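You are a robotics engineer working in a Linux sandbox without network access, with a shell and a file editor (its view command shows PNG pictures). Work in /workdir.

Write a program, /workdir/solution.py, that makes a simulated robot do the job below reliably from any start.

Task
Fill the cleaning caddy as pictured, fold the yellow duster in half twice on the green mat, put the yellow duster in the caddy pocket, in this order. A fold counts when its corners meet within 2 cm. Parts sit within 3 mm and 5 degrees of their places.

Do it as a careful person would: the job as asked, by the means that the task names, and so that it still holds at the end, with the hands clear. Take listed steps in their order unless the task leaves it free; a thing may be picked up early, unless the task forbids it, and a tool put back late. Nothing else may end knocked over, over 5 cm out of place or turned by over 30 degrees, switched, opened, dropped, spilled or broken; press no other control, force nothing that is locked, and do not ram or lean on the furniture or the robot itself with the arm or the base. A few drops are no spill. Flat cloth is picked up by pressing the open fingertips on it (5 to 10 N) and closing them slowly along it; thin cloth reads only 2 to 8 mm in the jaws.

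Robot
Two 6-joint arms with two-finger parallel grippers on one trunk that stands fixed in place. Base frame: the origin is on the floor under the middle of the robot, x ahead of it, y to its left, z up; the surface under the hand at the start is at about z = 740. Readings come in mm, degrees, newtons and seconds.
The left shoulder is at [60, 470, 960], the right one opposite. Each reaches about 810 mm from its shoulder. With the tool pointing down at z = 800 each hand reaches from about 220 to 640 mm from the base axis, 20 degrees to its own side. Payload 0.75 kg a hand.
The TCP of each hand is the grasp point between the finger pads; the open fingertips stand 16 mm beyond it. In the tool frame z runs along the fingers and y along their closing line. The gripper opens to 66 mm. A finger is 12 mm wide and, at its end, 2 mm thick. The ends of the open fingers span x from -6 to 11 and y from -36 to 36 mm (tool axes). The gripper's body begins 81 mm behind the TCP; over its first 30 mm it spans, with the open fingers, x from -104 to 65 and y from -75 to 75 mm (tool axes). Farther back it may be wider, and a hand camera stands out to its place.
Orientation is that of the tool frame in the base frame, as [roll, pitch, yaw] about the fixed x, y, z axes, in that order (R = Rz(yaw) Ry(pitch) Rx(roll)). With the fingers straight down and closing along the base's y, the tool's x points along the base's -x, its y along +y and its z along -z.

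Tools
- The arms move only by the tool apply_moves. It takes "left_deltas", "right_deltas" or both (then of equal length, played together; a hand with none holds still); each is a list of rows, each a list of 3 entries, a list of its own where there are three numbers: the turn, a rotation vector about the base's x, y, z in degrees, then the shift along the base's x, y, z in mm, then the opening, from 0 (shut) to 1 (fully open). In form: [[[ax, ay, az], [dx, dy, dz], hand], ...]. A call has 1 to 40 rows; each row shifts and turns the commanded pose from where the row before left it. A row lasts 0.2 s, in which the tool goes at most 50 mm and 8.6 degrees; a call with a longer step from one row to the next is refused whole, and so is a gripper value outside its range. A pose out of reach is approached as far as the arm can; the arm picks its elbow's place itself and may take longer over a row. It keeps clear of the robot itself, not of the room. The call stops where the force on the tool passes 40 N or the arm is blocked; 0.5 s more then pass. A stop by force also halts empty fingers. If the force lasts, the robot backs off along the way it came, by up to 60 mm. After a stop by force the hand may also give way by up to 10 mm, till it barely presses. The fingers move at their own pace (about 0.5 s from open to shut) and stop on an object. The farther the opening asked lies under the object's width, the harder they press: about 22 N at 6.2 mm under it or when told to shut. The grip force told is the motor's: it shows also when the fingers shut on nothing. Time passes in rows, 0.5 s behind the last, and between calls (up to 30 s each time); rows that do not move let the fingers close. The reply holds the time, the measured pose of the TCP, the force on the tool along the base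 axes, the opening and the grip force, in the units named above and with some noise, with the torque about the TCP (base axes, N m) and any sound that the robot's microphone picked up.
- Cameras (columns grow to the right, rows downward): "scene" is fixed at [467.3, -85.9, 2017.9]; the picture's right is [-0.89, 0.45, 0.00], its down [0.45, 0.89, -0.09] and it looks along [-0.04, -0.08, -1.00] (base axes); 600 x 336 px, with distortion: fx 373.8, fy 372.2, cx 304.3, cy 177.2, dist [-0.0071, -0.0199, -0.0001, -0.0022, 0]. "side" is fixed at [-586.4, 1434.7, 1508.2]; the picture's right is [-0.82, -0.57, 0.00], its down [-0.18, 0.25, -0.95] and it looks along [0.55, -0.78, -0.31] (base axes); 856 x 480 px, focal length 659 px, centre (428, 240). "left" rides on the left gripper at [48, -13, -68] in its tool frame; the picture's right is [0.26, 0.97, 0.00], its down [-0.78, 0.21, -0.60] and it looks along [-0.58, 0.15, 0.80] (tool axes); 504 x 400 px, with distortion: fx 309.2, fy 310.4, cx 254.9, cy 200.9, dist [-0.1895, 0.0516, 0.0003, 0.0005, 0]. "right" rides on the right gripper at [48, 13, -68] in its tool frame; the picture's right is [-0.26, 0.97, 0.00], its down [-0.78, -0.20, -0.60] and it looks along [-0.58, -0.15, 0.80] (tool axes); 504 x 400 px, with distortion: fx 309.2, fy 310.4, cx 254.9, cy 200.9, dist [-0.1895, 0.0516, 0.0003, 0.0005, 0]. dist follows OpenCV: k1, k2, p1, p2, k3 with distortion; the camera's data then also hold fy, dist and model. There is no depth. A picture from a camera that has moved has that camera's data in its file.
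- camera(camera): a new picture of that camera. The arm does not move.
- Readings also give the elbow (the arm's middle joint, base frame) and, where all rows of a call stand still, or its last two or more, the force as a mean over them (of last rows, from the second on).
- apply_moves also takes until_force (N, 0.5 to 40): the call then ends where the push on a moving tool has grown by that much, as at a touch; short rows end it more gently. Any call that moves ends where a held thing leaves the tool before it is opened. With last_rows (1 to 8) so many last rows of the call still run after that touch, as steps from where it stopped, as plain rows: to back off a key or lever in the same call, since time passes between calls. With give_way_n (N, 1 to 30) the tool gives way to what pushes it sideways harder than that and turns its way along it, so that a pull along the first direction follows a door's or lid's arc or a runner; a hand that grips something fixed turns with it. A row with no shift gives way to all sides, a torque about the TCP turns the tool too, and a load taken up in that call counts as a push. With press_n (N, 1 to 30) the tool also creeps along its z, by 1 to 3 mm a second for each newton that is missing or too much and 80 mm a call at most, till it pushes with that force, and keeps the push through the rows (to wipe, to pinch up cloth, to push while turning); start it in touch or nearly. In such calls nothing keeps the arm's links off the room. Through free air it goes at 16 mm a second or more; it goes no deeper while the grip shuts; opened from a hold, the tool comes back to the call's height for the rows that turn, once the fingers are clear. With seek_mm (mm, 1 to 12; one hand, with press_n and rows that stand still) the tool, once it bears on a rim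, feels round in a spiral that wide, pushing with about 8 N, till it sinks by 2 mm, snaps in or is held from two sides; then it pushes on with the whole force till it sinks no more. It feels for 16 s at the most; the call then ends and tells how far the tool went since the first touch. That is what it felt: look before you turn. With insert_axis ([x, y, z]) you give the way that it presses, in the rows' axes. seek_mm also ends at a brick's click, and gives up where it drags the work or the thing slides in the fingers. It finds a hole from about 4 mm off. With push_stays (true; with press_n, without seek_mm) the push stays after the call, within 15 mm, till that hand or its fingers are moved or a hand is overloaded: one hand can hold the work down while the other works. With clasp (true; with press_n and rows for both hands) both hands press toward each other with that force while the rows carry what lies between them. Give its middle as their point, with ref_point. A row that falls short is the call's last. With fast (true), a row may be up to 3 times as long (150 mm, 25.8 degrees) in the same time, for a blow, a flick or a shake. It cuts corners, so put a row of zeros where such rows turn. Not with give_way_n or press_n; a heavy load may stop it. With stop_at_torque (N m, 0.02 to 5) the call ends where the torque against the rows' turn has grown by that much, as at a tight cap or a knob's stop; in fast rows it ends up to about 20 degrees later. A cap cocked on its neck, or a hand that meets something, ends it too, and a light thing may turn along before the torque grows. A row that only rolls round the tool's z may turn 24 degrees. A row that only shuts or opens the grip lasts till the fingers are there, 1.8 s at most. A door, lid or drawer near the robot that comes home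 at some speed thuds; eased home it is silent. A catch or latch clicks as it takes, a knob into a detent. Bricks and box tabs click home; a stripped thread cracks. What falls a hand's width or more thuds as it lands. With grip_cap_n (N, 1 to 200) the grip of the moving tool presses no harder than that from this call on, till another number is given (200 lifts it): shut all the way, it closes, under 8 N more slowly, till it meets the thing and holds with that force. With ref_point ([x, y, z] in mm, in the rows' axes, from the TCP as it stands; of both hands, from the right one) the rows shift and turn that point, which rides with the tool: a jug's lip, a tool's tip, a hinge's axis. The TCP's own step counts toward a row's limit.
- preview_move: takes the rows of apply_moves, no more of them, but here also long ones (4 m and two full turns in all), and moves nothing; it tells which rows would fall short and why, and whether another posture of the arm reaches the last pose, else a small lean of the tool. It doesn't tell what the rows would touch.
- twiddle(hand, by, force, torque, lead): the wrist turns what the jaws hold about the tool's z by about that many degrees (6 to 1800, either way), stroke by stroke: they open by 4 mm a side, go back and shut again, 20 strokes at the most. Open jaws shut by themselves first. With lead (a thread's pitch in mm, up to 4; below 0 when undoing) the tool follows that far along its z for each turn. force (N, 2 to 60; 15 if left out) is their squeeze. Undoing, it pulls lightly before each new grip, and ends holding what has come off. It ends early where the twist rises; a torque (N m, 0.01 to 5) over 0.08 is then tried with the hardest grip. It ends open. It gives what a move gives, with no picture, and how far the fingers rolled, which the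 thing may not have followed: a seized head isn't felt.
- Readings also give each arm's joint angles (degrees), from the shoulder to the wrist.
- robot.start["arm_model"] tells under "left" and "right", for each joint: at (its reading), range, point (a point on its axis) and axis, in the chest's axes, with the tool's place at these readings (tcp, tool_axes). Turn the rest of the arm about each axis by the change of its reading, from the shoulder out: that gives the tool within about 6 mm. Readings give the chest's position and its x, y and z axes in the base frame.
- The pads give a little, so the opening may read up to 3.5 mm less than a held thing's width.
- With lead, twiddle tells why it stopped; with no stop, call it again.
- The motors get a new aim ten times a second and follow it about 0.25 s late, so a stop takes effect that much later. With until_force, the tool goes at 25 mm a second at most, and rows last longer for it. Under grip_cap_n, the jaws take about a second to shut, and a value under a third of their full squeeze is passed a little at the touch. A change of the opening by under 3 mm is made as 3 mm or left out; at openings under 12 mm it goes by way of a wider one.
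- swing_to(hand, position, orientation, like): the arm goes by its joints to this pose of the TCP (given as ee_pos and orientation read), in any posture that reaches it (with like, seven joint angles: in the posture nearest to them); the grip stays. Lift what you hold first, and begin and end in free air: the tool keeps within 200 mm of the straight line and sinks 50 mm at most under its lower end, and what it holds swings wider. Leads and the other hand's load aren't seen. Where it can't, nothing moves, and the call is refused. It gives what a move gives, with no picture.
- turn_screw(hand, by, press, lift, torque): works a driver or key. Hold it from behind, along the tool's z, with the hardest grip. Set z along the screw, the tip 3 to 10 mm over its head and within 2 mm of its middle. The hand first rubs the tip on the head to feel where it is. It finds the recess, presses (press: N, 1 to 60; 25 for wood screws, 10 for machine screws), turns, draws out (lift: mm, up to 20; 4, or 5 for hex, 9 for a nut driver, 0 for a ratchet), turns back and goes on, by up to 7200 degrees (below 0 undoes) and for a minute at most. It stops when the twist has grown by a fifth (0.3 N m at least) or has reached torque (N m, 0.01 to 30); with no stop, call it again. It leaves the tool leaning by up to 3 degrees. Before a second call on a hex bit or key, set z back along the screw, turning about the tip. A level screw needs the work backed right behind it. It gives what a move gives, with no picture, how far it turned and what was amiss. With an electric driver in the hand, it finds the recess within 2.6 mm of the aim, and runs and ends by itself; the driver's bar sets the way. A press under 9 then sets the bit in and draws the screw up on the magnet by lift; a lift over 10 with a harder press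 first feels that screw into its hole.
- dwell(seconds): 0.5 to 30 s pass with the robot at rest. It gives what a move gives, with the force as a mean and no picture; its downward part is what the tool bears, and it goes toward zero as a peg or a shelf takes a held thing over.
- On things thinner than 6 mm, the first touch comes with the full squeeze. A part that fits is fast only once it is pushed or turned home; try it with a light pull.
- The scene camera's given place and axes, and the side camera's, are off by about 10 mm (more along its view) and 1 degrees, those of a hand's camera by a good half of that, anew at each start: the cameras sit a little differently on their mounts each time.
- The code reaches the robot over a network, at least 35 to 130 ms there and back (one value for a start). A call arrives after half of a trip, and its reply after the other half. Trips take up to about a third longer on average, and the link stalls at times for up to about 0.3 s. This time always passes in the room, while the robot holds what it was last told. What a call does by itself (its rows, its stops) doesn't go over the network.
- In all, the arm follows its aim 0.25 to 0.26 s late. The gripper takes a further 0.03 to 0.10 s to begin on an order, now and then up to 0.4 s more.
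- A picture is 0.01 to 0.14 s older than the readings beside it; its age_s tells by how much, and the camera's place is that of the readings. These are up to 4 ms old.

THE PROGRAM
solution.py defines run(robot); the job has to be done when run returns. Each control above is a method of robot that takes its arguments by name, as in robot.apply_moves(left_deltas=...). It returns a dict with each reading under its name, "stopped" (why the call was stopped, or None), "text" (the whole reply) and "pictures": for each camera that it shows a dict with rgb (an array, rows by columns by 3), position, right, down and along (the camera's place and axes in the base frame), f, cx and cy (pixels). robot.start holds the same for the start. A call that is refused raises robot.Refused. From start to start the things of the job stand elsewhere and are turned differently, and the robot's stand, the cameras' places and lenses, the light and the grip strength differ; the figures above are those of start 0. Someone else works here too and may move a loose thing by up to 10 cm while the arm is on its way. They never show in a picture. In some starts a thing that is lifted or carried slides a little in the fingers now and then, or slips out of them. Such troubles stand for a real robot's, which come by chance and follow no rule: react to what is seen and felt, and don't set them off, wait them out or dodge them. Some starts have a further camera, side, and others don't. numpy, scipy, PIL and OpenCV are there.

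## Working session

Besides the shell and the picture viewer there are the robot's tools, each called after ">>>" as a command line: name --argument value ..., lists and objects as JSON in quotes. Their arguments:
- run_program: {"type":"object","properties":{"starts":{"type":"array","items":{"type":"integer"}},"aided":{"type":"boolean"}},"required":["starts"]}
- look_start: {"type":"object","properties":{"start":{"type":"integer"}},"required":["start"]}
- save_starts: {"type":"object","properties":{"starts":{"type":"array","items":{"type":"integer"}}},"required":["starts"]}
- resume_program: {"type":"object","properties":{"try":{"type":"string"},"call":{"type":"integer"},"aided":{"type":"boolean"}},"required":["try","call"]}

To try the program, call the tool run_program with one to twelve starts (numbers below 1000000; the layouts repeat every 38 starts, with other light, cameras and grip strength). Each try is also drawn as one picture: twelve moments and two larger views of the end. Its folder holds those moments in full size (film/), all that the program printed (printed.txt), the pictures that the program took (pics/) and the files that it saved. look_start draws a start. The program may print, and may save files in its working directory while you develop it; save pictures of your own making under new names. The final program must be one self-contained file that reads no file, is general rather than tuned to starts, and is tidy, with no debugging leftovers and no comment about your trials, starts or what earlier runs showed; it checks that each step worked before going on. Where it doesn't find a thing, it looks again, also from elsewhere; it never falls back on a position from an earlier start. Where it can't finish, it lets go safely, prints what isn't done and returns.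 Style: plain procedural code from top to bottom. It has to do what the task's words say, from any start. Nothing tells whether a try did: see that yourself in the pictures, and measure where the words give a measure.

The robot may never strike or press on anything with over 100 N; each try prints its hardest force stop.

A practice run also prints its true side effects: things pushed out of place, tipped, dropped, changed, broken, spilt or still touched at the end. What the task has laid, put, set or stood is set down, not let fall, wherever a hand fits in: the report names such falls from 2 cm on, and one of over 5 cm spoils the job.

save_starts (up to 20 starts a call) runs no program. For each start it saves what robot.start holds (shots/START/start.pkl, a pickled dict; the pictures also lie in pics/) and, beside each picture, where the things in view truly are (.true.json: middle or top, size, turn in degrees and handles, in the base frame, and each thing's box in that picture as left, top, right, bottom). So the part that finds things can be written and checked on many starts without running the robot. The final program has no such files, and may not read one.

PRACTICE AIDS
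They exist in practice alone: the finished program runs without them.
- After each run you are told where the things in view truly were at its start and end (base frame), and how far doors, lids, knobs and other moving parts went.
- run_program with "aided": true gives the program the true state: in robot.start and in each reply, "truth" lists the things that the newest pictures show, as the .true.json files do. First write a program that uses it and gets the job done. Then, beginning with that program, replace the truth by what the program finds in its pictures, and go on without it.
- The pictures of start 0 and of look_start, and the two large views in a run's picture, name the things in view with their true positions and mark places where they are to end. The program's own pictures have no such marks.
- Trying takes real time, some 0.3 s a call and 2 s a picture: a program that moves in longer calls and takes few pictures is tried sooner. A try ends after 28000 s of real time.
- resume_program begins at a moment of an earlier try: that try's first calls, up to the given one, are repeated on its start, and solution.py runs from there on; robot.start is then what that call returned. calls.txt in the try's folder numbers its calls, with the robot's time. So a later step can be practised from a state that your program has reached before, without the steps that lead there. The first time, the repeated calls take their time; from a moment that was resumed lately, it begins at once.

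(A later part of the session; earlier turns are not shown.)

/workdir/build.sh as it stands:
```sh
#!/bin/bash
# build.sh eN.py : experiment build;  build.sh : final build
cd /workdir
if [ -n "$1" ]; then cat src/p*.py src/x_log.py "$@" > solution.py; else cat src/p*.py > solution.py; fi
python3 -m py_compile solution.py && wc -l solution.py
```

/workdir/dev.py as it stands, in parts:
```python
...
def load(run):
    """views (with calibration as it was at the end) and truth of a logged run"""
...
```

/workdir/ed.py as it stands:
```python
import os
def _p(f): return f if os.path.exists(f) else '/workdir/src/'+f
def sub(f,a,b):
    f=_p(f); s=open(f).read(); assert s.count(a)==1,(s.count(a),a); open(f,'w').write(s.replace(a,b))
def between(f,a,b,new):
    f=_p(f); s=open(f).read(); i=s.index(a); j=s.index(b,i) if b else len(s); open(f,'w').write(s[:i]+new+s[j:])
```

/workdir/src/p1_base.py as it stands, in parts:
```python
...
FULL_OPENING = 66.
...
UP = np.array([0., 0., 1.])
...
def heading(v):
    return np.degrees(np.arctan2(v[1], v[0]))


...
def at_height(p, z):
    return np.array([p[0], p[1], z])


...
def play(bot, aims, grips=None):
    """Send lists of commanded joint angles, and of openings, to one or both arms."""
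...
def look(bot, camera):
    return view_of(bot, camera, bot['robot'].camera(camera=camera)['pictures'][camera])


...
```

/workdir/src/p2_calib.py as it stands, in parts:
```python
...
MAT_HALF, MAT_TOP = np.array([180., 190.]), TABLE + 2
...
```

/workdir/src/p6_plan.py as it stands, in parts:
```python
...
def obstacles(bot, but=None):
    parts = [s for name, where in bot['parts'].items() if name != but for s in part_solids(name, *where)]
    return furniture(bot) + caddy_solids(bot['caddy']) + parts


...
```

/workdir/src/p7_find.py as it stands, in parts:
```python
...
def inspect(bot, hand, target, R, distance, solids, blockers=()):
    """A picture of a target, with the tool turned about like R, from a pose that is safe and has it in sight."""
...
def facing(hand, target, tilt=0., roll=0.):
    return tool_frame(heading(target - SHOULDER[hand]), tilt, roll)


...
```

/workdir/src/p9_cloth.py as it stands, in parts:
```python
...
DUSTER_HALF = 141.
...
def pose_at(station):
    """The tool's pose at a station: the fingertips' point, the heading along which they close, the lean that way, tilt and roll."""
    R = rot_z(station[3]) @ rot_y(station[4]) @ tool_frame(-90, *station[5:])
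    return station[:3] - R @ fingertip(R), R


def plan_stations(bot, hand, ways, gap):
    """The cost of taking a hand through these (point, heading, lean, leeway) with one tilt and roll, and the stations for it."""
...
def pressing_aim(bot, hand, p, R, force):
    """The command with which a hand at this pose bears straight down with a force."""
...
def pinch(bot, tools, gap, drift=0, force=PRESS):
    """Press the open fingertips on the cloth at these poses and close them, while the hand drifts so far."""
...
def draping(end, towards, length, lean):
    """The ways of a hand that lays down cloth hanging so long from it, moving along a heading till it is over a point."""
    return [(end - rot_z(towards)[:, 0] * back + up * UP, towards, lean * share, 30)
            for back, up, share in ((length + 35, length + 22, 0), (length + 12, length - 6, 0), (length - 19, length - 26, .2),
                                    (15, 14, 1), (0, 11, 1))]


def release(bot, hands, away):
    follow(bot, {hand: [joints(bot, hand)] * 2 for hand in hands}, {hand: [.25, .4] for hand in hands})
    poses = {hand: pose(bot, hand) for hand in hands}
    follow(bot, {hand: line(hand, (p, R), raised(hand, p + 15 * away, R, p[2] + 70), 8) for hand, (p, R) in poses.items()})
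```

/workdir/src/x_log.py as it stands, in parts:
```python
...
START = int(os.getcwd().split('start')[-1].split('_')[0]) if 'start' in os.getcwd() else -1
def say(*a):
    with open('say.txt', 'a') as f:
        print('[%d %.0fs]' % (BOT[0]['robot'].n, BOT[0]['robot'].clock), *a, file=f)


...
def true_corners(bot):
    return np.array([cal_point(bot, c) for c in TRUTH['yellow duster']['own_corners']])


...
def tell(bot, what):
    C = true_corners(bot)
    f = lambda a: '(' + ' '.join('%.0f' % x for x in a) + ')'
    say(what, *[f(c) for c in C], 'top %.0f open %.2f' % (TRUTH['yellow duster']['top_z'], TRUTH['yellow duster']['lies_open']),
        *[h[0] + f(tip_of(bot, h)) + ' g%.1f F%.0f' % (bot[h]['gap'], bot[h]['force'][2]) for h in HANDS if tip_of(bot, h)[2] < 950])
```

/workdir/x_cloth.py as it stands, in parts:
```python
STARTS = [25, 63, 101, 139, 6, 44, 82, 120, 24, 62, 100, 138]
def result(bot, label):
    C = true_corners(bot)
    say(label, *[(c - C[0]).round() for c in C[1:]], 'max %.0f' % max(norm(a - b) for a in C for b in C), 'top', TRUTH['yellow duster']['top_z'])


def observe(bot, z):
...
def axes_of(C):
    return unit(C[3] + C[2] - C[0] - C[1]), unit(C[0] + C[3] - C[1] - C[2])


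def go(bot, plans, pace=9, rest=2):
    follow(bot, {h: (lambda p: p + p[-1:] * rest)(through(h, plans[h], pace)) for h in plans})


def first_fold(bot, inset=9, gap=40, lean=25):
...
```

View /workdir/v/a.png

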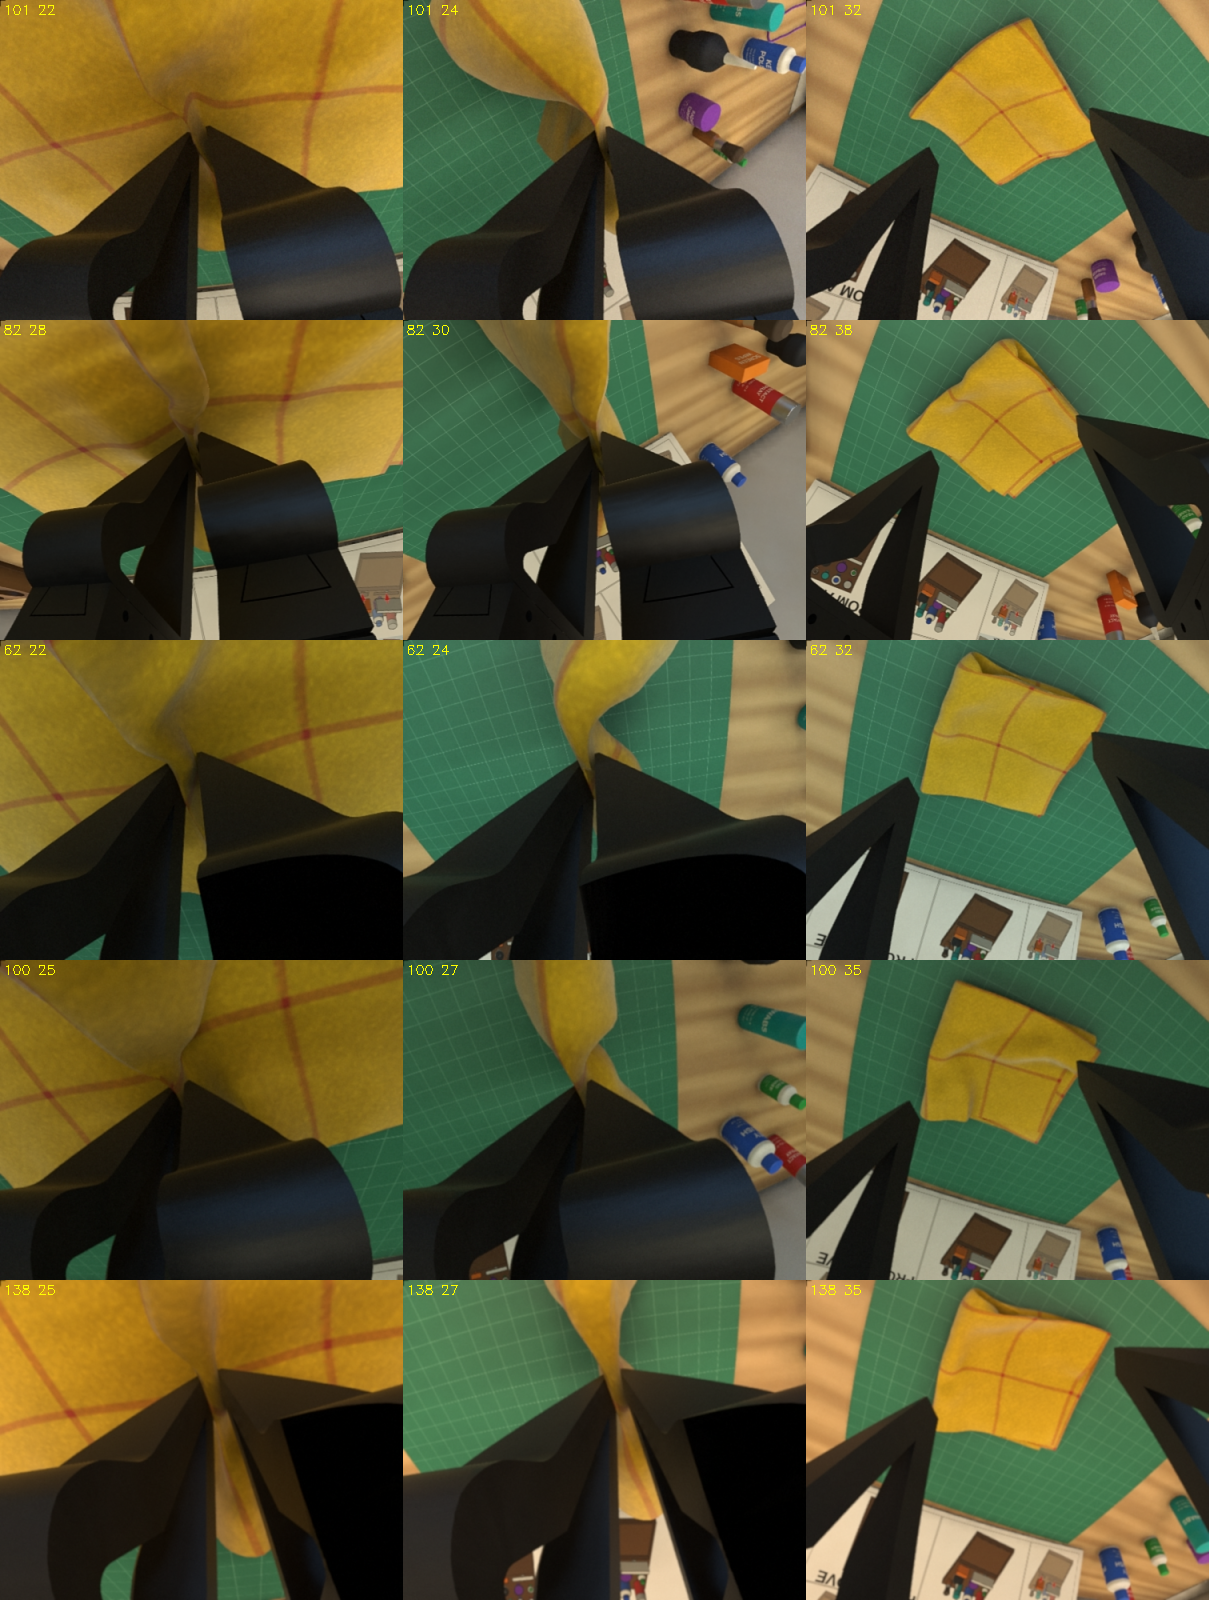

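```bash
cd /workdir; python3 - <<'EOF'
from ed import *
between('p9_cloth', "    openings = np.r_[[gap] * 6", "def draping(", '''    openings = np.r_[[gap] * 6, np.linspace(gap, 14, 8)[1:], [0] * 4]
    forces = force * np.r_[0, .3, .6, [1] * 12, .4, 0]
    for _ in range(4):
        aims = {hand: [pressing_aim(bot, hand, p + drift * (1 - opening / gap), R, force) for opening, force in zip(openings, forces)]
                for hand, (p, R) in tools.items()}
        try:
            return play(bot, aims, {hand: openings / FULL_OPENING for hand in tools})
        except Trouble as trouble:
            say('pinch stopped', trouble)  # DEV
            if 'left the tool' not in str(trouble):
                raise
        openings = np.minimum(openings, min(bot[hand]['gap'] for hand in tools))


''')
EOF
sed -n '/^def pinch/,/^def draping/p' src/p9_cloth.py
cat > e10.py <<'EOF'
#          inset from the spine, gap, force
SECOND = [(90, 40, 12), (105, 40, 12), (90, 30, 12), (120, 40, 12), (90, 40, 10), (105, 50, 10), (105, 30, 12), (80, 44, 14), (90, 48, 12), (105, 40, 9), (80, 36, 14), (120, 30, 10)]
PATHS = [[(157, 22, 0), (134, -6, 0), (103, -26, 4), (15, 14, 20), (0, 11, 20)],
         [(230, 28, 0), (210, 3, 0), (115, -52, 10), (20, 16, 20), (0, 11, 20)],
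         [(230, 28, 0), (205, -12, 0), (110, -37, 10), (15, 14, 20), (0, 11, 20)],
         [(230, 28, 0), (207, -6, 0), (176, -26, 4), (90, 20, 20), (0, 11, 20)],
         [(230, 28, 20), (210, 3, 30), (115, -52, 40), (20, 18, 40), (0, 13, 40)]]


def experiment(bot):
    C = first_fold(bot)
    mat = at_height(bot['mat'], MAT_TOP)
    k = STARTS.index(START)
    inset, gap, force = SECOND[k]
    say('second', inset, gap, force)
    u, v = axes_of(C)
    a = (C[0] + C[1]) / 2 + u * inset
    L = DUSTER_HALF - gap / 2
    end = at_height(a + v * (mat[1] - 160 - a[1]), MAT_TOP + 2)
    hang = max(L, np.hypot(141, max(inset, 141 - inset)) - gap / 2 - 15)
    R = heading(-v)
    order = [(k + i) % 5 for i in range(5)]
    ways = [(a, R, 0, 0), (a + L * UP, R, 0, 30), (a + (hang + 30) * UP, R, 0, 30)]
    for j in order:
        ways += [(end + v * back + (up + hang * (i < 3)) * UP, R, lean, 30) for i, (back, up, lean) in enumerate(PATHS[j])] + [(end + v * 100 + (hang + 30) * UP, R, 0, 30)]
    cost, plan = plan_stations(bot, 'right', ways, gap)
    say('plan', round(cost, 1), plan[:, 4], plan[0, 5:])
    pinch(bot, {'right': pose_at(plan[0])}, gap, force=force)
    tell(bot, 'closed2')
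    go(bot, {'right': plan[:3]}, rest=3)
    look(bot, 'right')
    for n, j in enumerate(order):
        go(bot, {'right': plan[2 + 6 * n:4 + 6 * n]}, rest=4)
        result(bot, 'HANG')
        if true_corners(bot)[:, 2].min() < 746 and n == 0:
            return say('MISSED')
        go(bot, {'right': plan[3 + 6 * n:8 + 6 * n]}, 7)
        result(bot, f'DRAPE{j}')
        if n < 4:
            go(bot, {'right': plan[7 + 6 * n:9 + 6 * n]})
    release(bot, ['right'], -v)
    result(bot, 'RESULT2')
    C = observe(bot, MAT_TOP + 8)
    inspect(bot, 'right', C.mean(0), facing('right', C.mean(0)), 250, obstacles(bot))
EOF
./build.sh x_cloth.py e10.py; sed -i 's/if true_corners/if true_corners/' e10.py
```

```text
def pinch(bot, tools, gap, drift=0, force=PRESS):
    """Press the open fingertips on the cloth at these poses and close them, while the hand drifts so far."""
    for hand, (p, R) in tools.items():
        travel(bot, hand, raised(hand, p, R, p[2] + 40), obstacles(bot), gap=gap)
    follow(bot, {hand: line(hand, pose(bot, hand), (p + 5 * UP, R), 8) for hand, (p, R) in tools.items()})
    for hand, (p, R) in tools.items():
        settle(bot, hand, p + 5 * UP, R, 1.5)
    openings = np.r_[[gap] * 6, np.linspace(gap, 14, 8)[1:], [0] * 4]
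    forces = force * np.r_[0, .3, .6, [1] * 12, .4, 0]
    aims = {hand: [pressing_aim(bot, hand, p + drift * (1 - opening / gap), R, force) for opening, force in zip(openings, forces)]
            for hand, (p, R) in tools.items()}
    play(bot, {hand: aims[hand][:6] for hand in tools})  # DEV
    tell(bot, 'pressed')  # DEV
    play(bot, {hand: aims[hand][6:] for hand in tools}, {hand: openings[6:] / FULL_OPENING for hand in tools})


def draping(end, towards, length, lean):
1989 solution.pyTraceback (most recent call last):
  File "<stdin>", line 2, in <module>
  File "/workdir/ed.py", line 6, in between
    f=_p(f); s=open(f).read(); i=s.index(a); j=s.index(b,i) if b else len(s); open(f,'w').write(s[:i]+new+s[j:])
               ~~~~^^^
FileNotFoundError: [Errno 2] No such file or directory: '/workdir/src/p9_cloth'
```

```bash
cd /workdir; python3 - <<'EOF'
from ed import *
between('p9_cloth.py', "    openings = np.r_[[gap] * 6", "def draping(", '''    openings = np.r_[[gap] * 6, np.linspace(gap, 14, 8)[1:], [0] * 4]
    forces = force * np.r_[0, .3, .6, [1] * 12, .4, 0]
    for _ in range(4):
        aims = {hand: [pressing_aim(bot, hand, p + drift * (1 - opening / gap), R, force) for opening, force in zip(openings, forces)]
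                for hand, (p, R) in tools.items()}
        try:
            return play(bot, aims, {hand: openings / FULL_OPENING for hand in tools})
        except Trouble as trouble:
            say('pinch stopped', trouble)  # DEV
            if 'left the tool' not in str(trouble):
                raise
        openings = np.minimum(openings, min(bot[hand]['gap'] for hand in tools))


''')
EOF
./build.sh x_cloth.py e10.py; python3 - <<'EOF'
import pickle,time
exec(open('/workdir/solution.py').read())
for s in (25,6,24):
    bot=pickle.load(open(f'/workdir/runs/021_start{s}/bot.pkl','rb'))
    mat=at_height(bot['mat'],742); u=np.array([1.,0,0]); v=np.array([0,1.,0])
    a=np.array([470,mat[1]+5,745.]); hang=140; L=120; R=-90
    end = at_height(a + v * (mat[1] - 160 - a[1]), MAT_TOP + 2)
    ways = [(a, R, 0, 0), (a + L * UP, R, 0, 30), (a + (hang + 30) * UP, R, 0, 30)]
    for j in range(5):
        ways += [(end + v * back + (up + hang * (i < 3)) * UP, R, lean, 30) for i, (back, up, lean) in enumerate(PATHS[j])] + [(end + v * 100 + (hang + 30) * UP, R, 0, 30)]
    t=time.time(); cost, plan = plan_stations(bot, 'right', ways, 40); print(s,cost,plan[:,4] if plan is not None else None, plan[0,5:] if plan is not None else None,time.time()-t)
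EOF
```

```text
1994 solution.py
25 4.668165511081382 [ 0.  5. 10. 10.  0.  4. 10. 10.  0. 30. 20. 10. 10. 10.  0. 30. 20. 10. 10. 10.  0. 30. 20.  9. 15. 10.  0. 30. 30. 25. 10. 10.  0.] [-24. 180.] 1.4432926177978516
6 4.624959164694743 [ 0.  5. 10. 10.  0.  4. 10. 10.  0. 30. 20. 10. 10. 10.  0. 30. 15. 10. 10. 10.  0. 30. 20.  9. 15. 10.  0. 30. 30. 25. 10. 10.  0.] [-24. 180.] 1.4531900882720947
24 1.311607422302394 [ 0.  0.  5.  0.  0.  4. 20. 20.  0. 20. 15. 10. 20. 20.  0. 20. 10. 10. 20. 20.  0. 20. 10.  4. 20. 20.  0. 20. 30. 40. 40. 40.  0.] [  0. 180.] 3.3859004974365234
```

>>> run_program --starts '[25,63,101,139,6,44,82,120,24,62,100,138]' --aided true

```text
start 25: the program ran to its end; ended at 82 s after 24 calls; force stops 0; side effects: care cloth is still touched; picture: runs/022_start25/film.png
truly, at the start (base frame, mm): cleaning caddy middle [457.0, -351.0, 753.0], turned -86.0 degrees; contact spray can middle [427.0, 279.0, 792.0], turned 131.0 degrees; key polish bottle middle [557.0, 435.0, 788.0], turned 116.0 degrees; swab tube middle [473.0, 352.0, 782.0], turned -149.0 degrees; key brush middle [659.0, 313.0, 786.0], turned -10.0 degrees; head cleaner bottle middle [732.0, 371.0, 775.0], turned -66.0 degrees; fader grease pot middle [599.0, 293.0, 763.0], turned -95.0 degrees; dust blower middle [498.0, 279.0, 794.0], turned -48.0 degrees; cleaning cassette box middle [350.0, 383.0, 773.0], turned -75.0 degrees; screen wipes pack middle [316.0, 279.0, 770.0], turned -15.0 degrees; yellow duster middle [448.0, -10.0, 743.0], its own corners [[298.0, 131.0, 743.0], [306.0, -150.0, 744.0], [590.0, -146.0, 743.0], [581.0, 135.0, 743.0]], 100% lying open; green mat top [460.0, 15.0, 742.0], turned -90.0 degrees; caddy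 pocket top [384.0, -356.0, 746.0], turned -86.0 degrees; orange patch lead middle [455.0, 562.0, 742.0]; purple patch lead middle [545.0, 562.0, 742.0]; caddy leaflet middle [744.0, 15.0, 873.0], turned -90.0 degrees
truly, at the end (base frame, mm): cleaning caddy middle [457.0, -351.0, 753.0], turned -86.0 degrees; contact spray can middle [427.0, 279.0, 792.0], turned 131.0 degrees; key polish bottle middle [557.0, 435.0, 788.0], turned 116.0 degrees; swab tube middle [473.0, 352.0, 782.0], turned -149.0 degrees; key brush middle [659.0, 313.0, 786.0], turned -10.0 degrees; head cleaner bottle middle [732.0, 371.0, 775.0], turned -66.0 degrees; fader grease pot middle [599.0, 293.0, 763.0], turned -95.0 degrees; dust blower middle [498.0, 279.0, 794.0], turned -48.0 degrees; cleaning cassette box middle [350.0, 383.0, 773.0], turned -75.0 degrees; screen wipes pack middle [316.0, 279.0, 770.0], turned -15.0 degrees; yellow duster middle [434.0, 3.0, 803.0], its own corners [[441.0, 130.0, 743.0], [495.0, -133.0, 744.0], [483.0, 4.0, 771.0], [488.0, 23.0, 771.0]], 24% lying open; green mat top [460.0, 15.0, 742.0], turned -90.0 degrees; caddy pocket top [384.0, -356.0, 746.0], turned -86.0 degrees; yellow patch lead middle [365.0, 637.0, 742.0]; yellow patch plug middle [343.0, 734.0, 745.0], turned -177.0 degrees; caddy leaflet middle [744.0, 15.0, 873.0], turned -90.0 degrees

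start 63: the program ran to its end; ended at 85 s after 25 calls; force stops 0; side effects: care cloth is still touched; picture: runs/022_start63/film.png
truly, at the start (base frame, mm): cleaning caddy middle [457.0, -351.0, 753.0], turned -86.0 degrees; contact spray can middle [427.0, 279.0, 792.0], turned 131.0 degrees; key polish bottle middle [557.0, 435.0, 788.0], turned 116.0 degrees; swab tube middle [473.0, 352.0, 782.0], turned -149.0 degrees; key brush middle [659.0, 313.0, 786.0], turned -10.0 degrees; head cleaner bottle middle [732.0, 371.0, 775.0], turned -66.0 degrees; fader grease pot middle [599.0, 292.0, 763.0], turned -95.0 degrees; dust blower middle [498.0, 278.0, 794.0], turned -48.0 degrees; cleaning cassette box middle [350.0, 383.0, 773.0], turned -75.0 degrees; screen wipes pack middle [316.0, 279.0, 770.0], turned -15.0 degrees; yellow duster middle [448.0, -10.0, 743.0], its own corners [[298.0, 131.0, 743.0], [306.0, -150.0, 744.0], [590.0, -146.0, 743.0], [581.0, 135.0, 743.0]], 100% lying open; green mat top [460.0, 15.0, 742.0], turned -90.0 degrees; caddy pocket top [384.0, -356.0, 746.0], turned -86.0 degrees; caddy leaflet middle [744.0, 15.0, 873.0], turned -90.0 degrees
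truly, at the end (base frame, mm): cleaning caddy middle [457.0, -351.0, 753.0], turned -86.0 degrees; contact spray can middle [427.0, 279.0, 792.0], turned 131.0 degrees; key polish bottle middle [557.0, 435.0, 788.0], turned 116.0 degrees; swab tube middle [473.0, 352.0, 782.0], turned -149.0 degrees; key brush middle [659.0, 313.0, 786.0], turned -10.0 degrees; head cleaner bottle middle [732.0, 371.0, 775.0], turned -66.0 degrees; fader grease pot middle [599.0, 292.0, 763.0], turned -95.0 degrees; dust blower middle [498.0, 278.0, 794.0], turned -48.0 degrees; cleaning cassette box middle [350.0, 383.0, 773.0], turned -75.0 degrees; screen wipes pack middle [316.0, 279.0, 770.0], turned -15.0 degrees; yellow duster middle [453.0, 52.0, 805.0], its own corners [[487.0, 140.0, 743.0], [522.0, -85.0, 743.0], [480.0, 100.0, 784.0], [495.0, 107.0, 789.0]], 23% lying open; green mat top [460.0, 15.0, 742.0], turned -90.0 degrees; caddy pocket top [384.0, -356.0, 746.0], turned -86.0 degrees; yellow patch lead middle [365.0, 637.0, 742.0]; caddy leaflet middle [744.0, 15.0, 873.0], turned -90.0 degrees; orange patch plug middle [433.0, 659.0, 745.0], turned -177.0 degrees

start 101: the program ran to its end; ended at 174 s after 45 calls; force stops 0; side effects: none; picture: runs/022_start101/film.png
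truly, at the start (base frame, mm): cleaning caddy middle [457.0, -351.0, 753.0], turned -86.0 degrees; contact spray can middle [427.0, 279.0, 792.0], turned 131.0 degrees; key polish bottle middle [557.0, 435.0, 788.0], turned 116.0 degrees; swab tube middle [473.0, 352.0, 782.0], turned -149.0 degrees; key brush middle [659.0, 313.0, 786.0], turned -10.0 degrees; head cleaner bottle middle [732.0, 371.0, 775.0], turned -66.0 degrees; fader grease pot middle [599.0, 292.0, 763.0], turned -95.0 degrees; dust blower middle [498.0, 278.0, 794.0], turned -48.0 degrees; cleaning cassette box middle [350.0, 383.0, 773.0], turned -75.0 degrees; screen wipes pack middle [316.0, 279.0, 770.0], turned -15.0 degrees; yellow duster middle [448.0, -10.0, 743.0], its own corners [[298.0, 131.0, 743.0], [306.0, -150.0, 744.0], [590.0, -146.0, 743.0], [581.0, 135.0, 743.0]], 100% lying open; green mat top [460.0, 15.0, 742.0], turned -90.0 degrees; caddy pocket top [384.0, -356.0, 746.0], turned -86.0 degrees; orange patch lead middle [455.0, 562.0, 742.0]; purple patch lead middle [545.0, 562.0, 742.0]; caddy leaflet middle [744.0, 15.0, 873.0], turned -90.0 degrees
truly, at the end (base frame, mm): cleaning caddy middle [457.0, -351.0, 753.0], turned -86.0 degrees; contact spray can middle [427.0, 279.0, 792.0], turned 131.0 degrees; key polish bottle middle [557.0, 435.0, 788.0], turned 116.0 degrees; swab tube middle [473.0, 352.0, 782.0], turned -149.0 degrees; key brush middle [659.0, 313.0, 786.0], turned -10.0 degrees; head cleaner bottle middle [732.0, 371.0, 775.0], turned -66.0 degrees; fader grease pot middle [599.0, 292.0, 763.0], turned -95.0 degrees; dust blower middle [498.0, 278.0, 794.0], turned -48.0 degrees; cleaning cassette box middle [350.0, 383.0, 773.0], turned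 -75.0 degrees; screen wipes pack middle [316.0, 279.0, 770.0], turned -15.0 degrees; yellow duster middle [445.0, -83.0, 752.0], its own corners [[541.0, -34.0, 743.0], [519.0, -33.0, 743.0], [520.0, -42.0, 743.0], [472.0, -20.0, 749.0]], 26% lying open; green mat top [460.0, 15.0, 742.0], turned -90.0 degrees; caddy pocket top [384.0, -356.0, 746.0], turned -86.0 degrees; yellow patch lead middle [365.0, 637.0, 742.0]; orange patch lead middle [455.0, 562.0, 742.0]; orange patch plug middle [477.0, 659.0, 745.0], turned -176.0 degrees

start 139: the program ran to its end; ended at 85 s after 27 calls; force stops 0; side effects: care cloth is still touched; picture: runs/022_start139/film.png
truly, at the start (base frame, mm): cleaning caddy middle [457.0, -351.0, 753.0], turned -86.0 degrees; contact spray can middle [427.0, 279.0, 792.0], turned 131.0 degrees; key polish bottle middle [557.0, 435.0, 788.0], turned 116.0 degrees; swab tube middle [473.0, 352.0, 782.0], turned -149.0 degrees; key brush middle [659.0, 313.0, 786.0], turned -10.0 degrees; head cleaner bottle middle [732.0, 371.0, 775.0], turned -66.0 degrees; fader grease pot middle [599.0, 292.0, 763.0], turned -95.0 degrees; dust blower middle [498.0, 278.0, 794.0], turned -48.0 degrees; cleaning cassette box middle [350.0, 383.0, 773.0], turned -75.0 degrees; screen wipes pack middle [316.0, 279.0, 770.0], turned -15.0 degrees; yellow duster middle [448.0, -10.0, 743.0], its own corners [[298.0, 131.0, 743.0], [306.0, -150.0, 744.0], [590.0, -146.0, 743.0], [581.0, 135.0, 743.0]], 100% lying open; green mat top [460.0, 15.0, 742.0], turned -90.0 degrees; caddy pocket top [384.0, -356.0, 746.0], turned -86.0 degrees; yellow patch plug middle [343.0, 734.0, 745.0], turned -177.0 degrees; yellow patch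 plug middle [387.0, 734.0, 745.0], turned -176.0 degrees; yellow patch lead middle [365.0, 637.0, 742.0]
truly, at the end (base frame, mm): cleaning caddy middle [457.0, -351.0, 753.0], turned -86.0 degrees; contact spray can middle [427.0, 279.0, 792.0], turned 131.0 degrees; key polish bottle middle [557.0, 435.0, 788.0], turned 116.0 degrees; swab tube middle [473.0, 352.0, 782.0], turned -149.0 degrees; key brush middle [659.0, 313.0, 786.0], turned -10.0 degrees; head cleaner bottle middle [732.0, 371.0, 775.0], turned -66.0 degrees; fader grease pot middle [599.0, 292.0, 763.0], turned -95.0 degrees; dust blower middle [498.0, 278.0, 794.0], turned -48.0 degrees; cleaning cassette box middle [350.0, 383.0, 773.0], turned -75.0 degrees; screen wipes pack middle [316.0, 279.0, 770.0], turned -15.0 degrees; yellow duster middle [461.0, 50.0, 809.0], its own corners [[490.0, 136.0, 743.0], [529.0, -97.0, 743.0], [517.0, 109.0, 806.0], [498.0, 129.0, 807.0]], 23% lying open; green mat top [460.0, 15.0, 742.0], turned -90.0 degrees; caddy pocket top [384.0, -356.0, 746.0], turned -86.0 degrees; caddy leaflet middle [744.0, 15.0, 873.0], turned -90.0 degrees; yellow patch lead middle [365.0, 637.0, 742.0]; yellow patch plug middle [343.0, 734.0, 745.0], turned -177.0 degrees

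start 6: the program ran to its end; ended at 87 s after 27 calls; force stops 0; side effects: care cloth is still touched; picture: runs/022_start6/film.png
truly, at the start (base frame, mm): cleaning caddy middle [464.0, -347.0, 753.0], turned -80.0 degrees; contact spray can middle [631.0, 370.0, 792.0], turned 12.0 degrees; key polish bottle middle [752.0, 305.0, 788.0], turned -61.0 degrees; swab tube middle [378.0, 331.0, 782.0], turned -53.0 degrees; key brush middle [497.0, 314.0, 786.0], turned -1.0 degrees; head cleaner bottle middle [391.0, 260.0, 775.0], turned -114.0 degrees; fader grease pot middle [303.0, 300.0, 763.0], turned 80.0 degrees; dust blower middle [585.0, 444.0, 794.0], turned -179.0 degrees; cleaning cassette box middle [437.0, 412.0, 773.0], turned -73.0 degrees; screen wipes pack middle [563.0, 325.0, 770.0], turned 84.0 degrees; yellow duster middle [449.0, 23.0, 743.0], its own corners [[302.0, 168.0, 743.0], [304.0, -113.0, 744.0], [587.0, -116.0, 743.0], [586.0, 165.0, 743.0]], 100% lying open; green mat top [460.0, 15.0, 742.0], turned -90.0 degrees; caddy pocket top [392.0, -359.0, 746.0], turned -80.0 degrees; yellow patch plug middle [343.0, 734.0, 745.0], turned -177.0 degrees; yellow patch plug middle [387.0, 734.0, 745.0], turned -176.0 degrees; yellow patch lead middle [365.0, 637.0, 742.0]
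truly, at the end (base frame, mm): cleaning caddy middle [464.0, -347.0, 753.0], turned -80.0 degrees; contact spray can middle [631.0, 370.0, 792.0], turned 12.0 degrees; key polish bottle middle [752.0, 305.0, 788.0], turned -61.0 degrees; swab tube middle [378.0, 331.0, 782.0], turned -53.0 degrees; key brush middle [497.0, 314.0, 786.0], turned -1.0 degrees; head cleaner bottle middle [391.0, 260.0, 775.0], turned -114.0 degrees; fader grease pot middle [303.0, 300.0, 763.0], turned 80.0 degrees; dust blower middle [585.0, 444.0, 794.0], turned -179.0 degrees; cleaning cassette box middle [437.0, 412.0, 773.0], turned -73.0 degrees; screen wipes pack middle [563.0, 325.0, 770.0], turned 84.0 degrees; yellow duster middle [449.0, 67.0, 800.0], its own corners [[494.0, 172.0, 743.0], [485.0, -88.0, 743.0], [484.0, 79.0, 772.0], [500.0, 94.0, 774.0]], 22% lying open; green mat top [460.0, 15.0, 742.0], turned -90.0 degrees; caddy pocket top [392.0, -359.0, 746.0], turned -80.0 degrees; yellow patch lead middle [365.0, 637.0, 742.0]; caddy leaflet middle [744.0, 15.0, 873.0], turned -90.0 degrees; yellow patch plug middle [343.0, 734.0, 745.0], turned -177.0 degrees

start 44: the program ran to its end; ended at 183 s after 48 calls; force stops 0; side effects: none; picture: runs/022_start44/film.png
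truly, at the start (base frame, mm): cleaning caddy middle [464.0, -347.0, 753.0], turned -80.0 degrees; contact spray can middle [631.0, 370.0, 792.0], turned 12.0 degrees; key polish bottle middle [752.0, 305.0, 788.0], turned -61.0 degrees; swab tube middle [378.0, 331.0, 782.0], turned -53.0 degrees; key brush middle [497.0, 314.0, 786.0], turned -1.0 degrees; head cleaner bottle middle [391.0, 260.0, 775.0], turned -114.0 degrees; fader grease pot middle [303.0, 300.0, 763.0], turned 80.0 degrees; dust blower middle [585.0, 444.0, 794.0], turned -179.0 degrees; cleaning cassette box middle [437.0, 412.0, 773.0], turned -73.0 degrees; screen wipes pack middle [563.0, 325.0, 770.0], turned 84.0 degrees; yellow duster middle [449.0, 23.0, 743.0], its own corners [[302.0, 168.0, 743.0], [304.0, -113.0, 744.0], [587.0, -116.0, 743.0], [586.0, 165.0, 743.0]], 100% lying open; green mat top [460.0, 15.0, 742.0], turned -90.0 degrees; caddy pocket top [392.0, -359.0, 746.0], turned -80.0 degrees
truly, at the end (base frame, mm): cleaning caddy middle [464.0, -347.0, 753.0], turned -80.0 degrees; contact spray can middle [631.0, 370.0, 792.0], turned 12.0 degrees; key polish bottle middle [752.0, 305.0, 788.0], turned -61.0 degrees; swab tube middle [378.0, 331.0, 782.0], turned -53.0 degrees; key brush middle [497.0, 314.0, 786.0], turned -1.0 degrees; head cleaner bottle middle [391.0, 260.0, 775.0], turned -114.0 degrees; fader grease pot middle [303.0, 300.0, 763.0], turned 80.0 degrees; dust blower middle [585.0, 444.0, 794.0], turned -179.0 degrees; cleaning cassette box middle [437.0, 412.0, 773.0], turned -73.0 degrees; screen wipes pack middle [563.0, 325.0, 770.0], turned 84.0 degrees; yellow duster middle [453.0, -80.0, 748.0], its own corners [[545.0, -33.0, 743.0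], [523.0, -28.0, 743.0], [539.0, -49.0, 743.0], [531.0, -42.0, 748.0]], 29% lying open; green mat top [460.0, 15.0, 742.0], turned -90.0 degrees; caddy pocket top [392.0, -359.0, 746.0], turned -80.0 degrees; yellow patch lead middle [365.0, 637.0, 742.0]; yellow patch plug middle [343.0, 734.0, 745.0], turned -177.0 degrees; yellow patch plug middle [387.0, 734.0, 745.0], turned -176.0 degrees

start 82: the program ran to its end; ended at 84 s after 22 calls; force stops 0; side effects: care cloth is still touched; picture: runs/022_start82/film.png
truly, at the start (base frame, mm): cleaning caddy middle [464.0, -347.0, 753.0], turned -80.0 degrees; contact spray can middle [631.0, 370.0, 792.0], turned 12.0 degrees; key polish bottle middle [752.0, 305.0, 788.0], turned -61.0 degrees; swab tube middle [378.0, 331.0, 782.0], turned -53.0 degrees; key brush middle [497.0, 314.0, 786.0], turned -1.0 degrees; head cleaner bottle middle [391.0, 260.0, 775.0], turned -114.0 degrees; fader grease pot middle [303.0, 299.0, 763.0], turned 80.0 degrees; dust blower middle [585.0, 443.0, 794.0], turned -179.0 degrees; cleaning cassette box middle [438.0, 412.0, 773.0], turned -73.0 degrees; screen wipes pack middle [563.0, 325.0, 770.0], turned 84.0 degrees; yellow duster middle [449.0, 23.0, 743.0], its own corners [[302.0, 168.0, 743.0], [304.0, -113.0, 744.0], [587.0, -116.0, 743.0], [586.0, 164.0, 743.0]], 100% lying open; green mat top [460.0, 15.0, 742.0], turned -90.0 degrees; caddy pocket top [392.0, -360.0, 746.0], turned -80.0 degrees; caddy leaflet middle [744.0, 15.0, 873.0], turned -90.0 degrees
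truly, at the end (base frame, mm): cleaning caddy middle [464.0, -347.0, 753.0], turned -80.0 degrees; contact spray can middle [631.0, 370.0, 792.0], turned 12.0 degrees; key polish bottle middle [752.0, 305.0, 788.0], turned -61.0 degrees; swab tube middle [378.0, 331.0, 782.0], turned -53.0 degrees; key brush middle [497.0, 314.0, 786.0], turned -1.0 degrees; head cleaner bottle middle [391.0, 260.0, 775.0], turned -114.0 degrees; fader grease pot middle [303.0, 299.0, 763.0], turned 80.0 degrees; dust blower middle [585.0, 443.0, 794.0], turned -179.0 degrees; cleaning cassette box middle [438.0, 412.0, 773.0], turned -73.0 degrees; screen wipes pack middle [563.0, 325.0, 770.0], turned 84.0 degrees; yellow duster middle [461.0, 64.0, 810.0], its own corners [[498.0, 164.0, 743.0], [524.0, -76.0, 743.0], [490.0, 102.0, 791.0], [498.0, 110.0, 793.0]], 23% lying open; green mat top [460.0, 15.0, 742.0], turned -90.0 degrees; caddy pocket top [392.0, -360.0, 746.0], turned -80.0 degrees; yellow patch lead middle [365.0, 637.0, 742.0]; caddy leaflet middle [744.0, 15.0, 873.0], turned -90.0 degrees; yellow patch plug middle [343.0, 734.0, 745.0], turned -177.0 degrees

start 120: the program ran to its end; ended at 80 s after 23 calls; force stops 0; side effects: care cloth is still touched; picture: runs/022_start120/film.png
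truly, at the start (base frame, mm): cleaning caddy middle [464.0, -347.0, 753.0], turned -80.0 degrees; contact spray can middle [631.0, 370.0, 792.0], turned 12.0 degrees; key polish bottle middle [752.0, 305.0, 788.0], turned -61.0 degrees; swab tube middle [378.0, 331.0, 782.0], turned -53.0 degrees; key brush middle [497.0, 314.0, 786.0], turned -1.0 degrees; head cleaner bottle middle [391.0, 260.0, 775.0], turned -114.0 degrees; fader grease pot middle [303.0, 299.0, 763.0], turned 80.0 degrees; dust blower middle [585.0, 443.0, 794.0], turned -179.0 degrees; cleaning cassette box middle [438.0, 412.0, 773.0], turned -73.0 degrees; screen wipes pack middle [563.0, 325.0, 770.0], turned 84.0 degrees; yellow duster middle [449.0, 23.0, 743.0], its own corners [[302.0, 168.0, 743.0], [304.0, -113.0, 744.0], [587.0, -116.0, 743.0], [586.0, 164.0, 743.0]], 100% lying open; green mat top [460.0, 15.0, 742.0], turned -90.0 degrees; caddy pocket top [392.0, -360.0, 746.0], turned -80.0 degrees; yellow patch plug middle [343.0, 734.0, 745.0], turned -177.0 degrees; yellow patch plug middle [387.0, 734.0, 745.0], turned -176.0 degrees; yellow patch lead middle [365.0, 637.0, 742.0]
truly, at the end (base frame, mm): cleaning caddy middle [464.0, -347.0, 753.0], turned -80.0 degrees; contact spray can middle [631.0, 370.0, 792.0], turned 12.0 degrees; key polish bottle middle [752.0, 305.0, 788.0], turned -61.0 degrees; swab tube middle [378.0, 331.0, 782.0], turned -53.0 degrees; key brush middle [497.0, 314.0, 786.0], turned -1.0 degrees; head cleaner bottle middle [391.0, 260.0, 775.0], turned -114.0 degrees; fader grease pot middle [303.0, 299.0, 763.0], turned 80.0 degrees; dust blower middle [585.0, 443.0, 794.0], turned -179.0 degrees; cleaning cassette box middle [438.0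, 412.0, 773.0], turned -73.0 degrees; screen wipes pack middle [563.0, 325.0, 770.0], turned 84.0 degrees; yellow duster middle [438.0, 66.0, 801.0], its own corners [[460.0, 171.0, 743.0], [496.0, -78.0, 743.0], [480.0, 86.0, 765.0], [488.0, 89.0, 763.0]], 23% lying open; green mat top [460.0, 15.0, 742.0], turned -90.0 degrees; caddy pocket top [392.0, -360.0, 746.0], turned -80.0 degrees; yellow patch lead middle [365.0, 637.0, 742.0]; yellow patch plug middle [343.0, 734.0, 745.0], turned -177.0 degrees; caddy leaflet middle [744.0, 15.0, 873.0], turned -90.0 degrees

start 24: the program ran to its end; ended at 185 s after 48 calls; force stops 0; side effects: none; picture: runs/022_start24/film.png
truly, at the start (base frame, mm): cleaning caddy middle [533.0, -518.0, 753.0], turned -92.0 degrees; contact spray can middle [695.0, 291.0, 792.0], turned 4.0 degrees; key polish bottle middle [628.0, 195.0, 788.0], turned 156.0 degrees; swab tube middle [468.0, 201.0, 782.0], turned -130.0 degrees; key brush middle [349.0, 369.0, 786.0], turned -141.0 degrees; head cleaner bottle middle [567.0, 247.0, 775.0], turned 18.0 degrees; fader grease pot middle [524.0, 349.0, 763.0], turned 174.0 degrees; dust blower middle [386.0, 174.0, 794.0], turned 65.0 degrees; cleaning cassette box middle [334.0, 254.0, 773.0], turned -90.0 degrees; screen wipes pack middle [310.0, 158.0, 770.0], turned 12.0 degrees; yellow duster middle [457.0, -100.0, 743.0], its own corners [[298.0, 31.0, 743.0], [324.0, -249.0, 744.0], [607.0, -227.0, 743.0], [581.0, 53.0, 743.0]], 100% lying open; green mat top [460.0, -85.0, 742.0], turned -90.0 degrees; caddy pocket top [460.0, -515.0, 746.0], turned -92.0 degrees; yellow patch plug middle [343.0, 634.0, 745.0], turned -177.0 degrees; yellow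 patch plug middle [387.0, 634.0, 745.0], turned -176.0 degrees; modular synth middle [490.0, 805.0, 772.0], turned -90.0 degrees
truly, at the end (base frame, mm): cleaning caddy middle [533.0, -518.0, 753.0], turned -92.0 degrees; contact spray can middle [695.0, 291.0, 792.0], turned 4.0 degrees; key polish bottle middle [628.0, 195.0, 788.0], turned 156.0 degrees; swab tube middle [468.0, 201.0, 782.0], turned -130.0 degrees; key brush middle [349.0, 369.0, 786.0], turned -141.0 degrees; head cleaner bottle middle [567.0, 247.0, 775.0], turned 18.0 degrees; fader grease pot middle [524.0, 349.0, 763.0], turned 174.0 degrees; dust blower middle [386.0, 174.0, 794.0], turned 65.0 degrees; cleaning cassette box middle [334.0, 254.0, 773.0], turned -90.0 degrees; screen wipes pack middle [310.0, 158.0, 770.0], turned 12.0 degrees; yellow duster middle [435.0, -195.0, 749.0], its own corners [[499.0, -119.0, 743.0], [470.0, -134.0, 743.0], [500.0, -134.0, 745.0], [492.0, -119.0, 744.0]], 26% lying open; green mat top [460.0, -85.0, 742.0], turned -90.0 degrees; caddy pocket top [460.0, -515.0, 746.0], turned -92.0 degrees; yellow patch plug middle [343.0, 634.0, 745.0], turned -177.0 degrees; yellow patch plug middle [387.0, 634.0, 745.0], turned -176.0 degrees; yellow patch lead middle [365.0, 537.0, 742.0]

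start 62: the program ran to its end; ended at 184 s after 48 calls; force stops 0; side effects: none; picture: runs/022_start62/film.png
truly, at the start (base frame, mm): cleaning caddy middle [533.0, -518.0, 753.0], turned -92.0 degrees; contact spray can middle [695.0, 291.0, 792.0], turned 4.0 degrees; key polish bottle middle [628.0, 195.0, 788.0], turned 156.0 degrees; swab tube middle [468.0, 201.0, 782.0], turned -130.0 degrees; key brush middle [349.0, 369.0, 786.0], turned -141.0 degrees; head cleaner bottle middle [567.0, 247.0, 775.0], turned 18.0 degrees; fader grease pot middle [524.0, 349.0, 763.0], turned 174.0 degrees; dust blower middle [386.0, 174.0, 794.0], turned 65.0 degrees; cleaning cassette box middle [334.0, 254.0, 773.0], turned -90.0 degrees; screen wipes pack middle [310.0, 158.0, 770.0], turned 12.0 degrees; yellow duster middle [457.0, -100.0, 743.0], its own corners [[298.0, 31.0, 743.0], [324.0, -249.0, 744.0], [607.0, -227.0, 743.0], [581.0, 53.0, 743.0]], 100% lying open; green mat top [460.0, -85.0, 742.0], turned -90.0 degrees; caddy pocket top [460.0, -515.0, 746.0], turned -92.0 degrees; caddy leaflet middle [743.0, -65.0, 873.0], turned -88.0 degrees
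truly, at the end (base frame, mm): cleaning caddy middle [533.0, -518.0, 753.0], turned -92.0 degrees; contact spray can middle [695.0, 291.0, 792.0], turned 4.0 degrees; key polish bottle middle [628.0, 195.0, 788.0], turned 156.0 degrees; swab tube middle [468.0, 201.0, 782.0], turned -130.0 degrees; key brush middle [349.0, 369.0, 786.0], turned -141.0 degrees; head cleaner bottle middle [567.0, 247.0, 775.0], turned 18.0 degrees; fader grease pot middle [524.0, 349.0, 763.0], turned 174.0 degrees; dust blower middle [386.0, 174.0, 794.0], turned 65.0 degrees; cleaning cassette box middle [334.0, 254.0, 773.0], turned -90.0 degrees; screen wipes pack middle [310.0, 158.0, 770.0], turned 12.0 degrees; yellow duster middle [450.0, -183.0, 750.0], its own corners [[524.0, -119.0, 743.0], [509.0, -122.0, 743.0], [510.0, -129.0, 743.0], [514.0, -118.0, 746.0]], 26% lying open; green mat top [460.0, -85.0, 742.0], turned -90.0 degrees; caddy pocket top [460.0, -515.0, 746.0], turned -92.0 degrees; yellow patch plug middle [343.0, 634.0, 745.0], turned -177.0 degrees; yellow patch plug middle [387.0, 634.0, 745.0], turned -176.0 degrees; yellow patch lead middle [365.0, 537.0, 742.0]

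start 100: the program ran to its end; ended at 83 s after 22 calls; force stops 0; side effects: care cloth is still touched; picture: runs/022_start100/film.png
truly, at the start (base frame, mm): cleaning caddy middle [533.0, -518.0, 753.0], turned -92.0 degrees; contact spray can middle [695.0, 291.0, 792.0], turned 4.0 degrees; key polish bottle middle [628.0, 195.0, 788.0], turned 156.0 degrees; swab tube middle [468.0, 201.0, 782.0], turned -130.0 degrees; key brush middle [349.0, 369.0, 786.0], turned -141.0 degrees; head cleaner bottle middle [567.0, 247.0, 775.0], turned 18.0 degrees; fader grease pot middle [524.0, 349.0, 763.0], turned 174.0 degrees; dust blower middle [386.0, 174.0, 794.0], turned 65.0 degrees; cleaning cassette box middle [334.0, 254.0, 773.0], turned -90.0 degrees; screen wipes pack middle [310.0, 158.0, 770.0], turned 12.0 degrees; yellow duster middle [457.0, -100.0, 743.0], its own corners [[298.0, 31.0, 743.0], [324.0, -249.0, 744.0], [607.0, -227.0, 743.0], [581.0, 53.0, 743.0]], 100% lying open; green mat top [460.0, -85.0, 742.0], turned -90.0 degrees; caddy pocket top [460.0, -515.0, 746.0], turned -92.0 degrees
truly, at the end (base frame, mm): cleaning caddy middle [533.0, -518.0, 753.0], turned -92.0 degrees; contact spray can middle [695.0, 291.0, 792.0], turned 4.0 degrees; key polish bottle middle [628.0, 195.0, 788.0], turned 156.0 degrees; swab tube middle [468.0, 201.0, 782.0], turned -130.0 degrees; key brush middle [349.0, 369.0, 786.0], turned -141.0 degrees; head cleaner bottle middle [567.0, 247.0, 775.0], turned 18.0 degrees; fader grease pot middle [524.0, 349.0, 763.0], turned 174.0 degrees; dust blower middle [386.0, 174.0, 794.0], turned 65.0 degrees; cleaning cassette box middle [334.0, 254.0, 773.0], turned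 -90.0 degrees; screen wipes pack middle [310.0, 158.0, 770.0], turned 12.0 degrees; yellow duster middle [420.0, -91.0, 805.0], its own corners [[345.0, -15.0, 743.0], [457.0, -202.0, 743.0], [484.0, -93.0, 770.0], [440.0, -35.0, 769.0]], 22% lying open; green mat top [460.0, -85.0, 742.0], turned -90.0 degrees; caddy pocket top [460.0, -515.0, 746.0], turned -92.0 degrees; yellow patch plug middle [343.0, 634.0, 745.0], turned -177.0 degrees; yellow patch plug middle [387.0, 634.0, 745.0], turned -176.0 degrees; yellow patch lead middle [365.0, 537.0, 742.0]

start 138: the program ran to its end; ended at 87 s after 22 calls; force stops 0; side effects: care cloth is still touched; picture: runs/022_start138/film.png
truly, at the start (base frame, mm): cleaning caddy middle [533.0, -518.0, 753.0], turned -92.0 degrees; contact spray can middle [695.0, 291.0, 792.0], turned 4.0 degrees; key polish bottle middle [628.0, 195.0, 788.0], turned 156.0 degrees; swab tube middle [468.0, 201.0, 782.0], turned -130.0 degrees; key brush middle [349.0, 369.0, 786.0], turned -141.0 degrees; head cleaner bottle middle [567.0, 247.0, 775.0], turned 18.0 degrees; fader grease pot middle [524.0, 349.0, 763.0], turned 174.0 degrees; dust blower middle [386.0, 174.0, 794.0], turned 65.0 degrees; cleaning cassette box middle [334.0, 254.0, 773.0], turned -90.0 degrees; screen wipes pack middle [310.0, 158.0, 770.0], turned 12.0 degrees; yellow duster middle [457.0, -100.0, 743.0], its own corners [[298.0, 31.0, 743.0], [324.0, -249.0, 744.0], [607.0, -227.0, 743.0], [581.0, 53.0, 743.0]], 100% lying open; green mat top [460.0, -85.0, 742.0], turned -90.0 degrees; caddy pocket top [460.0, -515.0, 746.0], turned -92.0 degrees; caddy leaflet middle [743.0, -65.0, 873.0], turned -88.0 degrees
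truly, at the end (base frame, mm): cleaning caddy middle [533.0, -518.0, 753.0], turned -92.0 degrees; contact spray can middle [695.0, 291.0, 792.0], turned 4.0 degrees; key polish bottle middle [628.0, 195.0, 788.0], turned 156.0 degrees; swab tube middle [468.0, 201.0, 782.0], turned -130.0 degrees; key brush middle [349.0, 369.0, 786.0], turned -141.0 degrees; head cleaner bottle middle [567.0, 247.0, 775.0], turned 18.0 degrees; fader grease pot middle [524.0, 349.0, 763.0], turned 174.0 degrees; dust blower middle [386.0, 174.0, 794.0], turned 65.0 degrees; cleaning cassette box middle [334.0, 254.0, 773.0], turned -90.0 degrees; screen wipes pack middle [310.0, 158.0, 770.0], turned 12.0 degrees; yellow duster middle [456.0, -47.0, 810.0], its own corners [[477.0, 55.0, 743.0], [507.0, -213.0, 752.0], [491.0, 6.0, 802.0], [475.0, 8.0, 802.0]], 23% lying open; green mat top [460.0, -85.0, 742.0], turned -90.0 degrees; caddy pocket top [460.0, -515.0, 746.0], turned -92.0 degrees; yellow patch plug middle [343.0, 634.0, 745.0], turned -177.0 degrees; caddy leaflet middle [743.0, -65.0, 873.0], turned -88.0 degrees; yellow patch lead middle [365.0, 537.0, 742.0]
```

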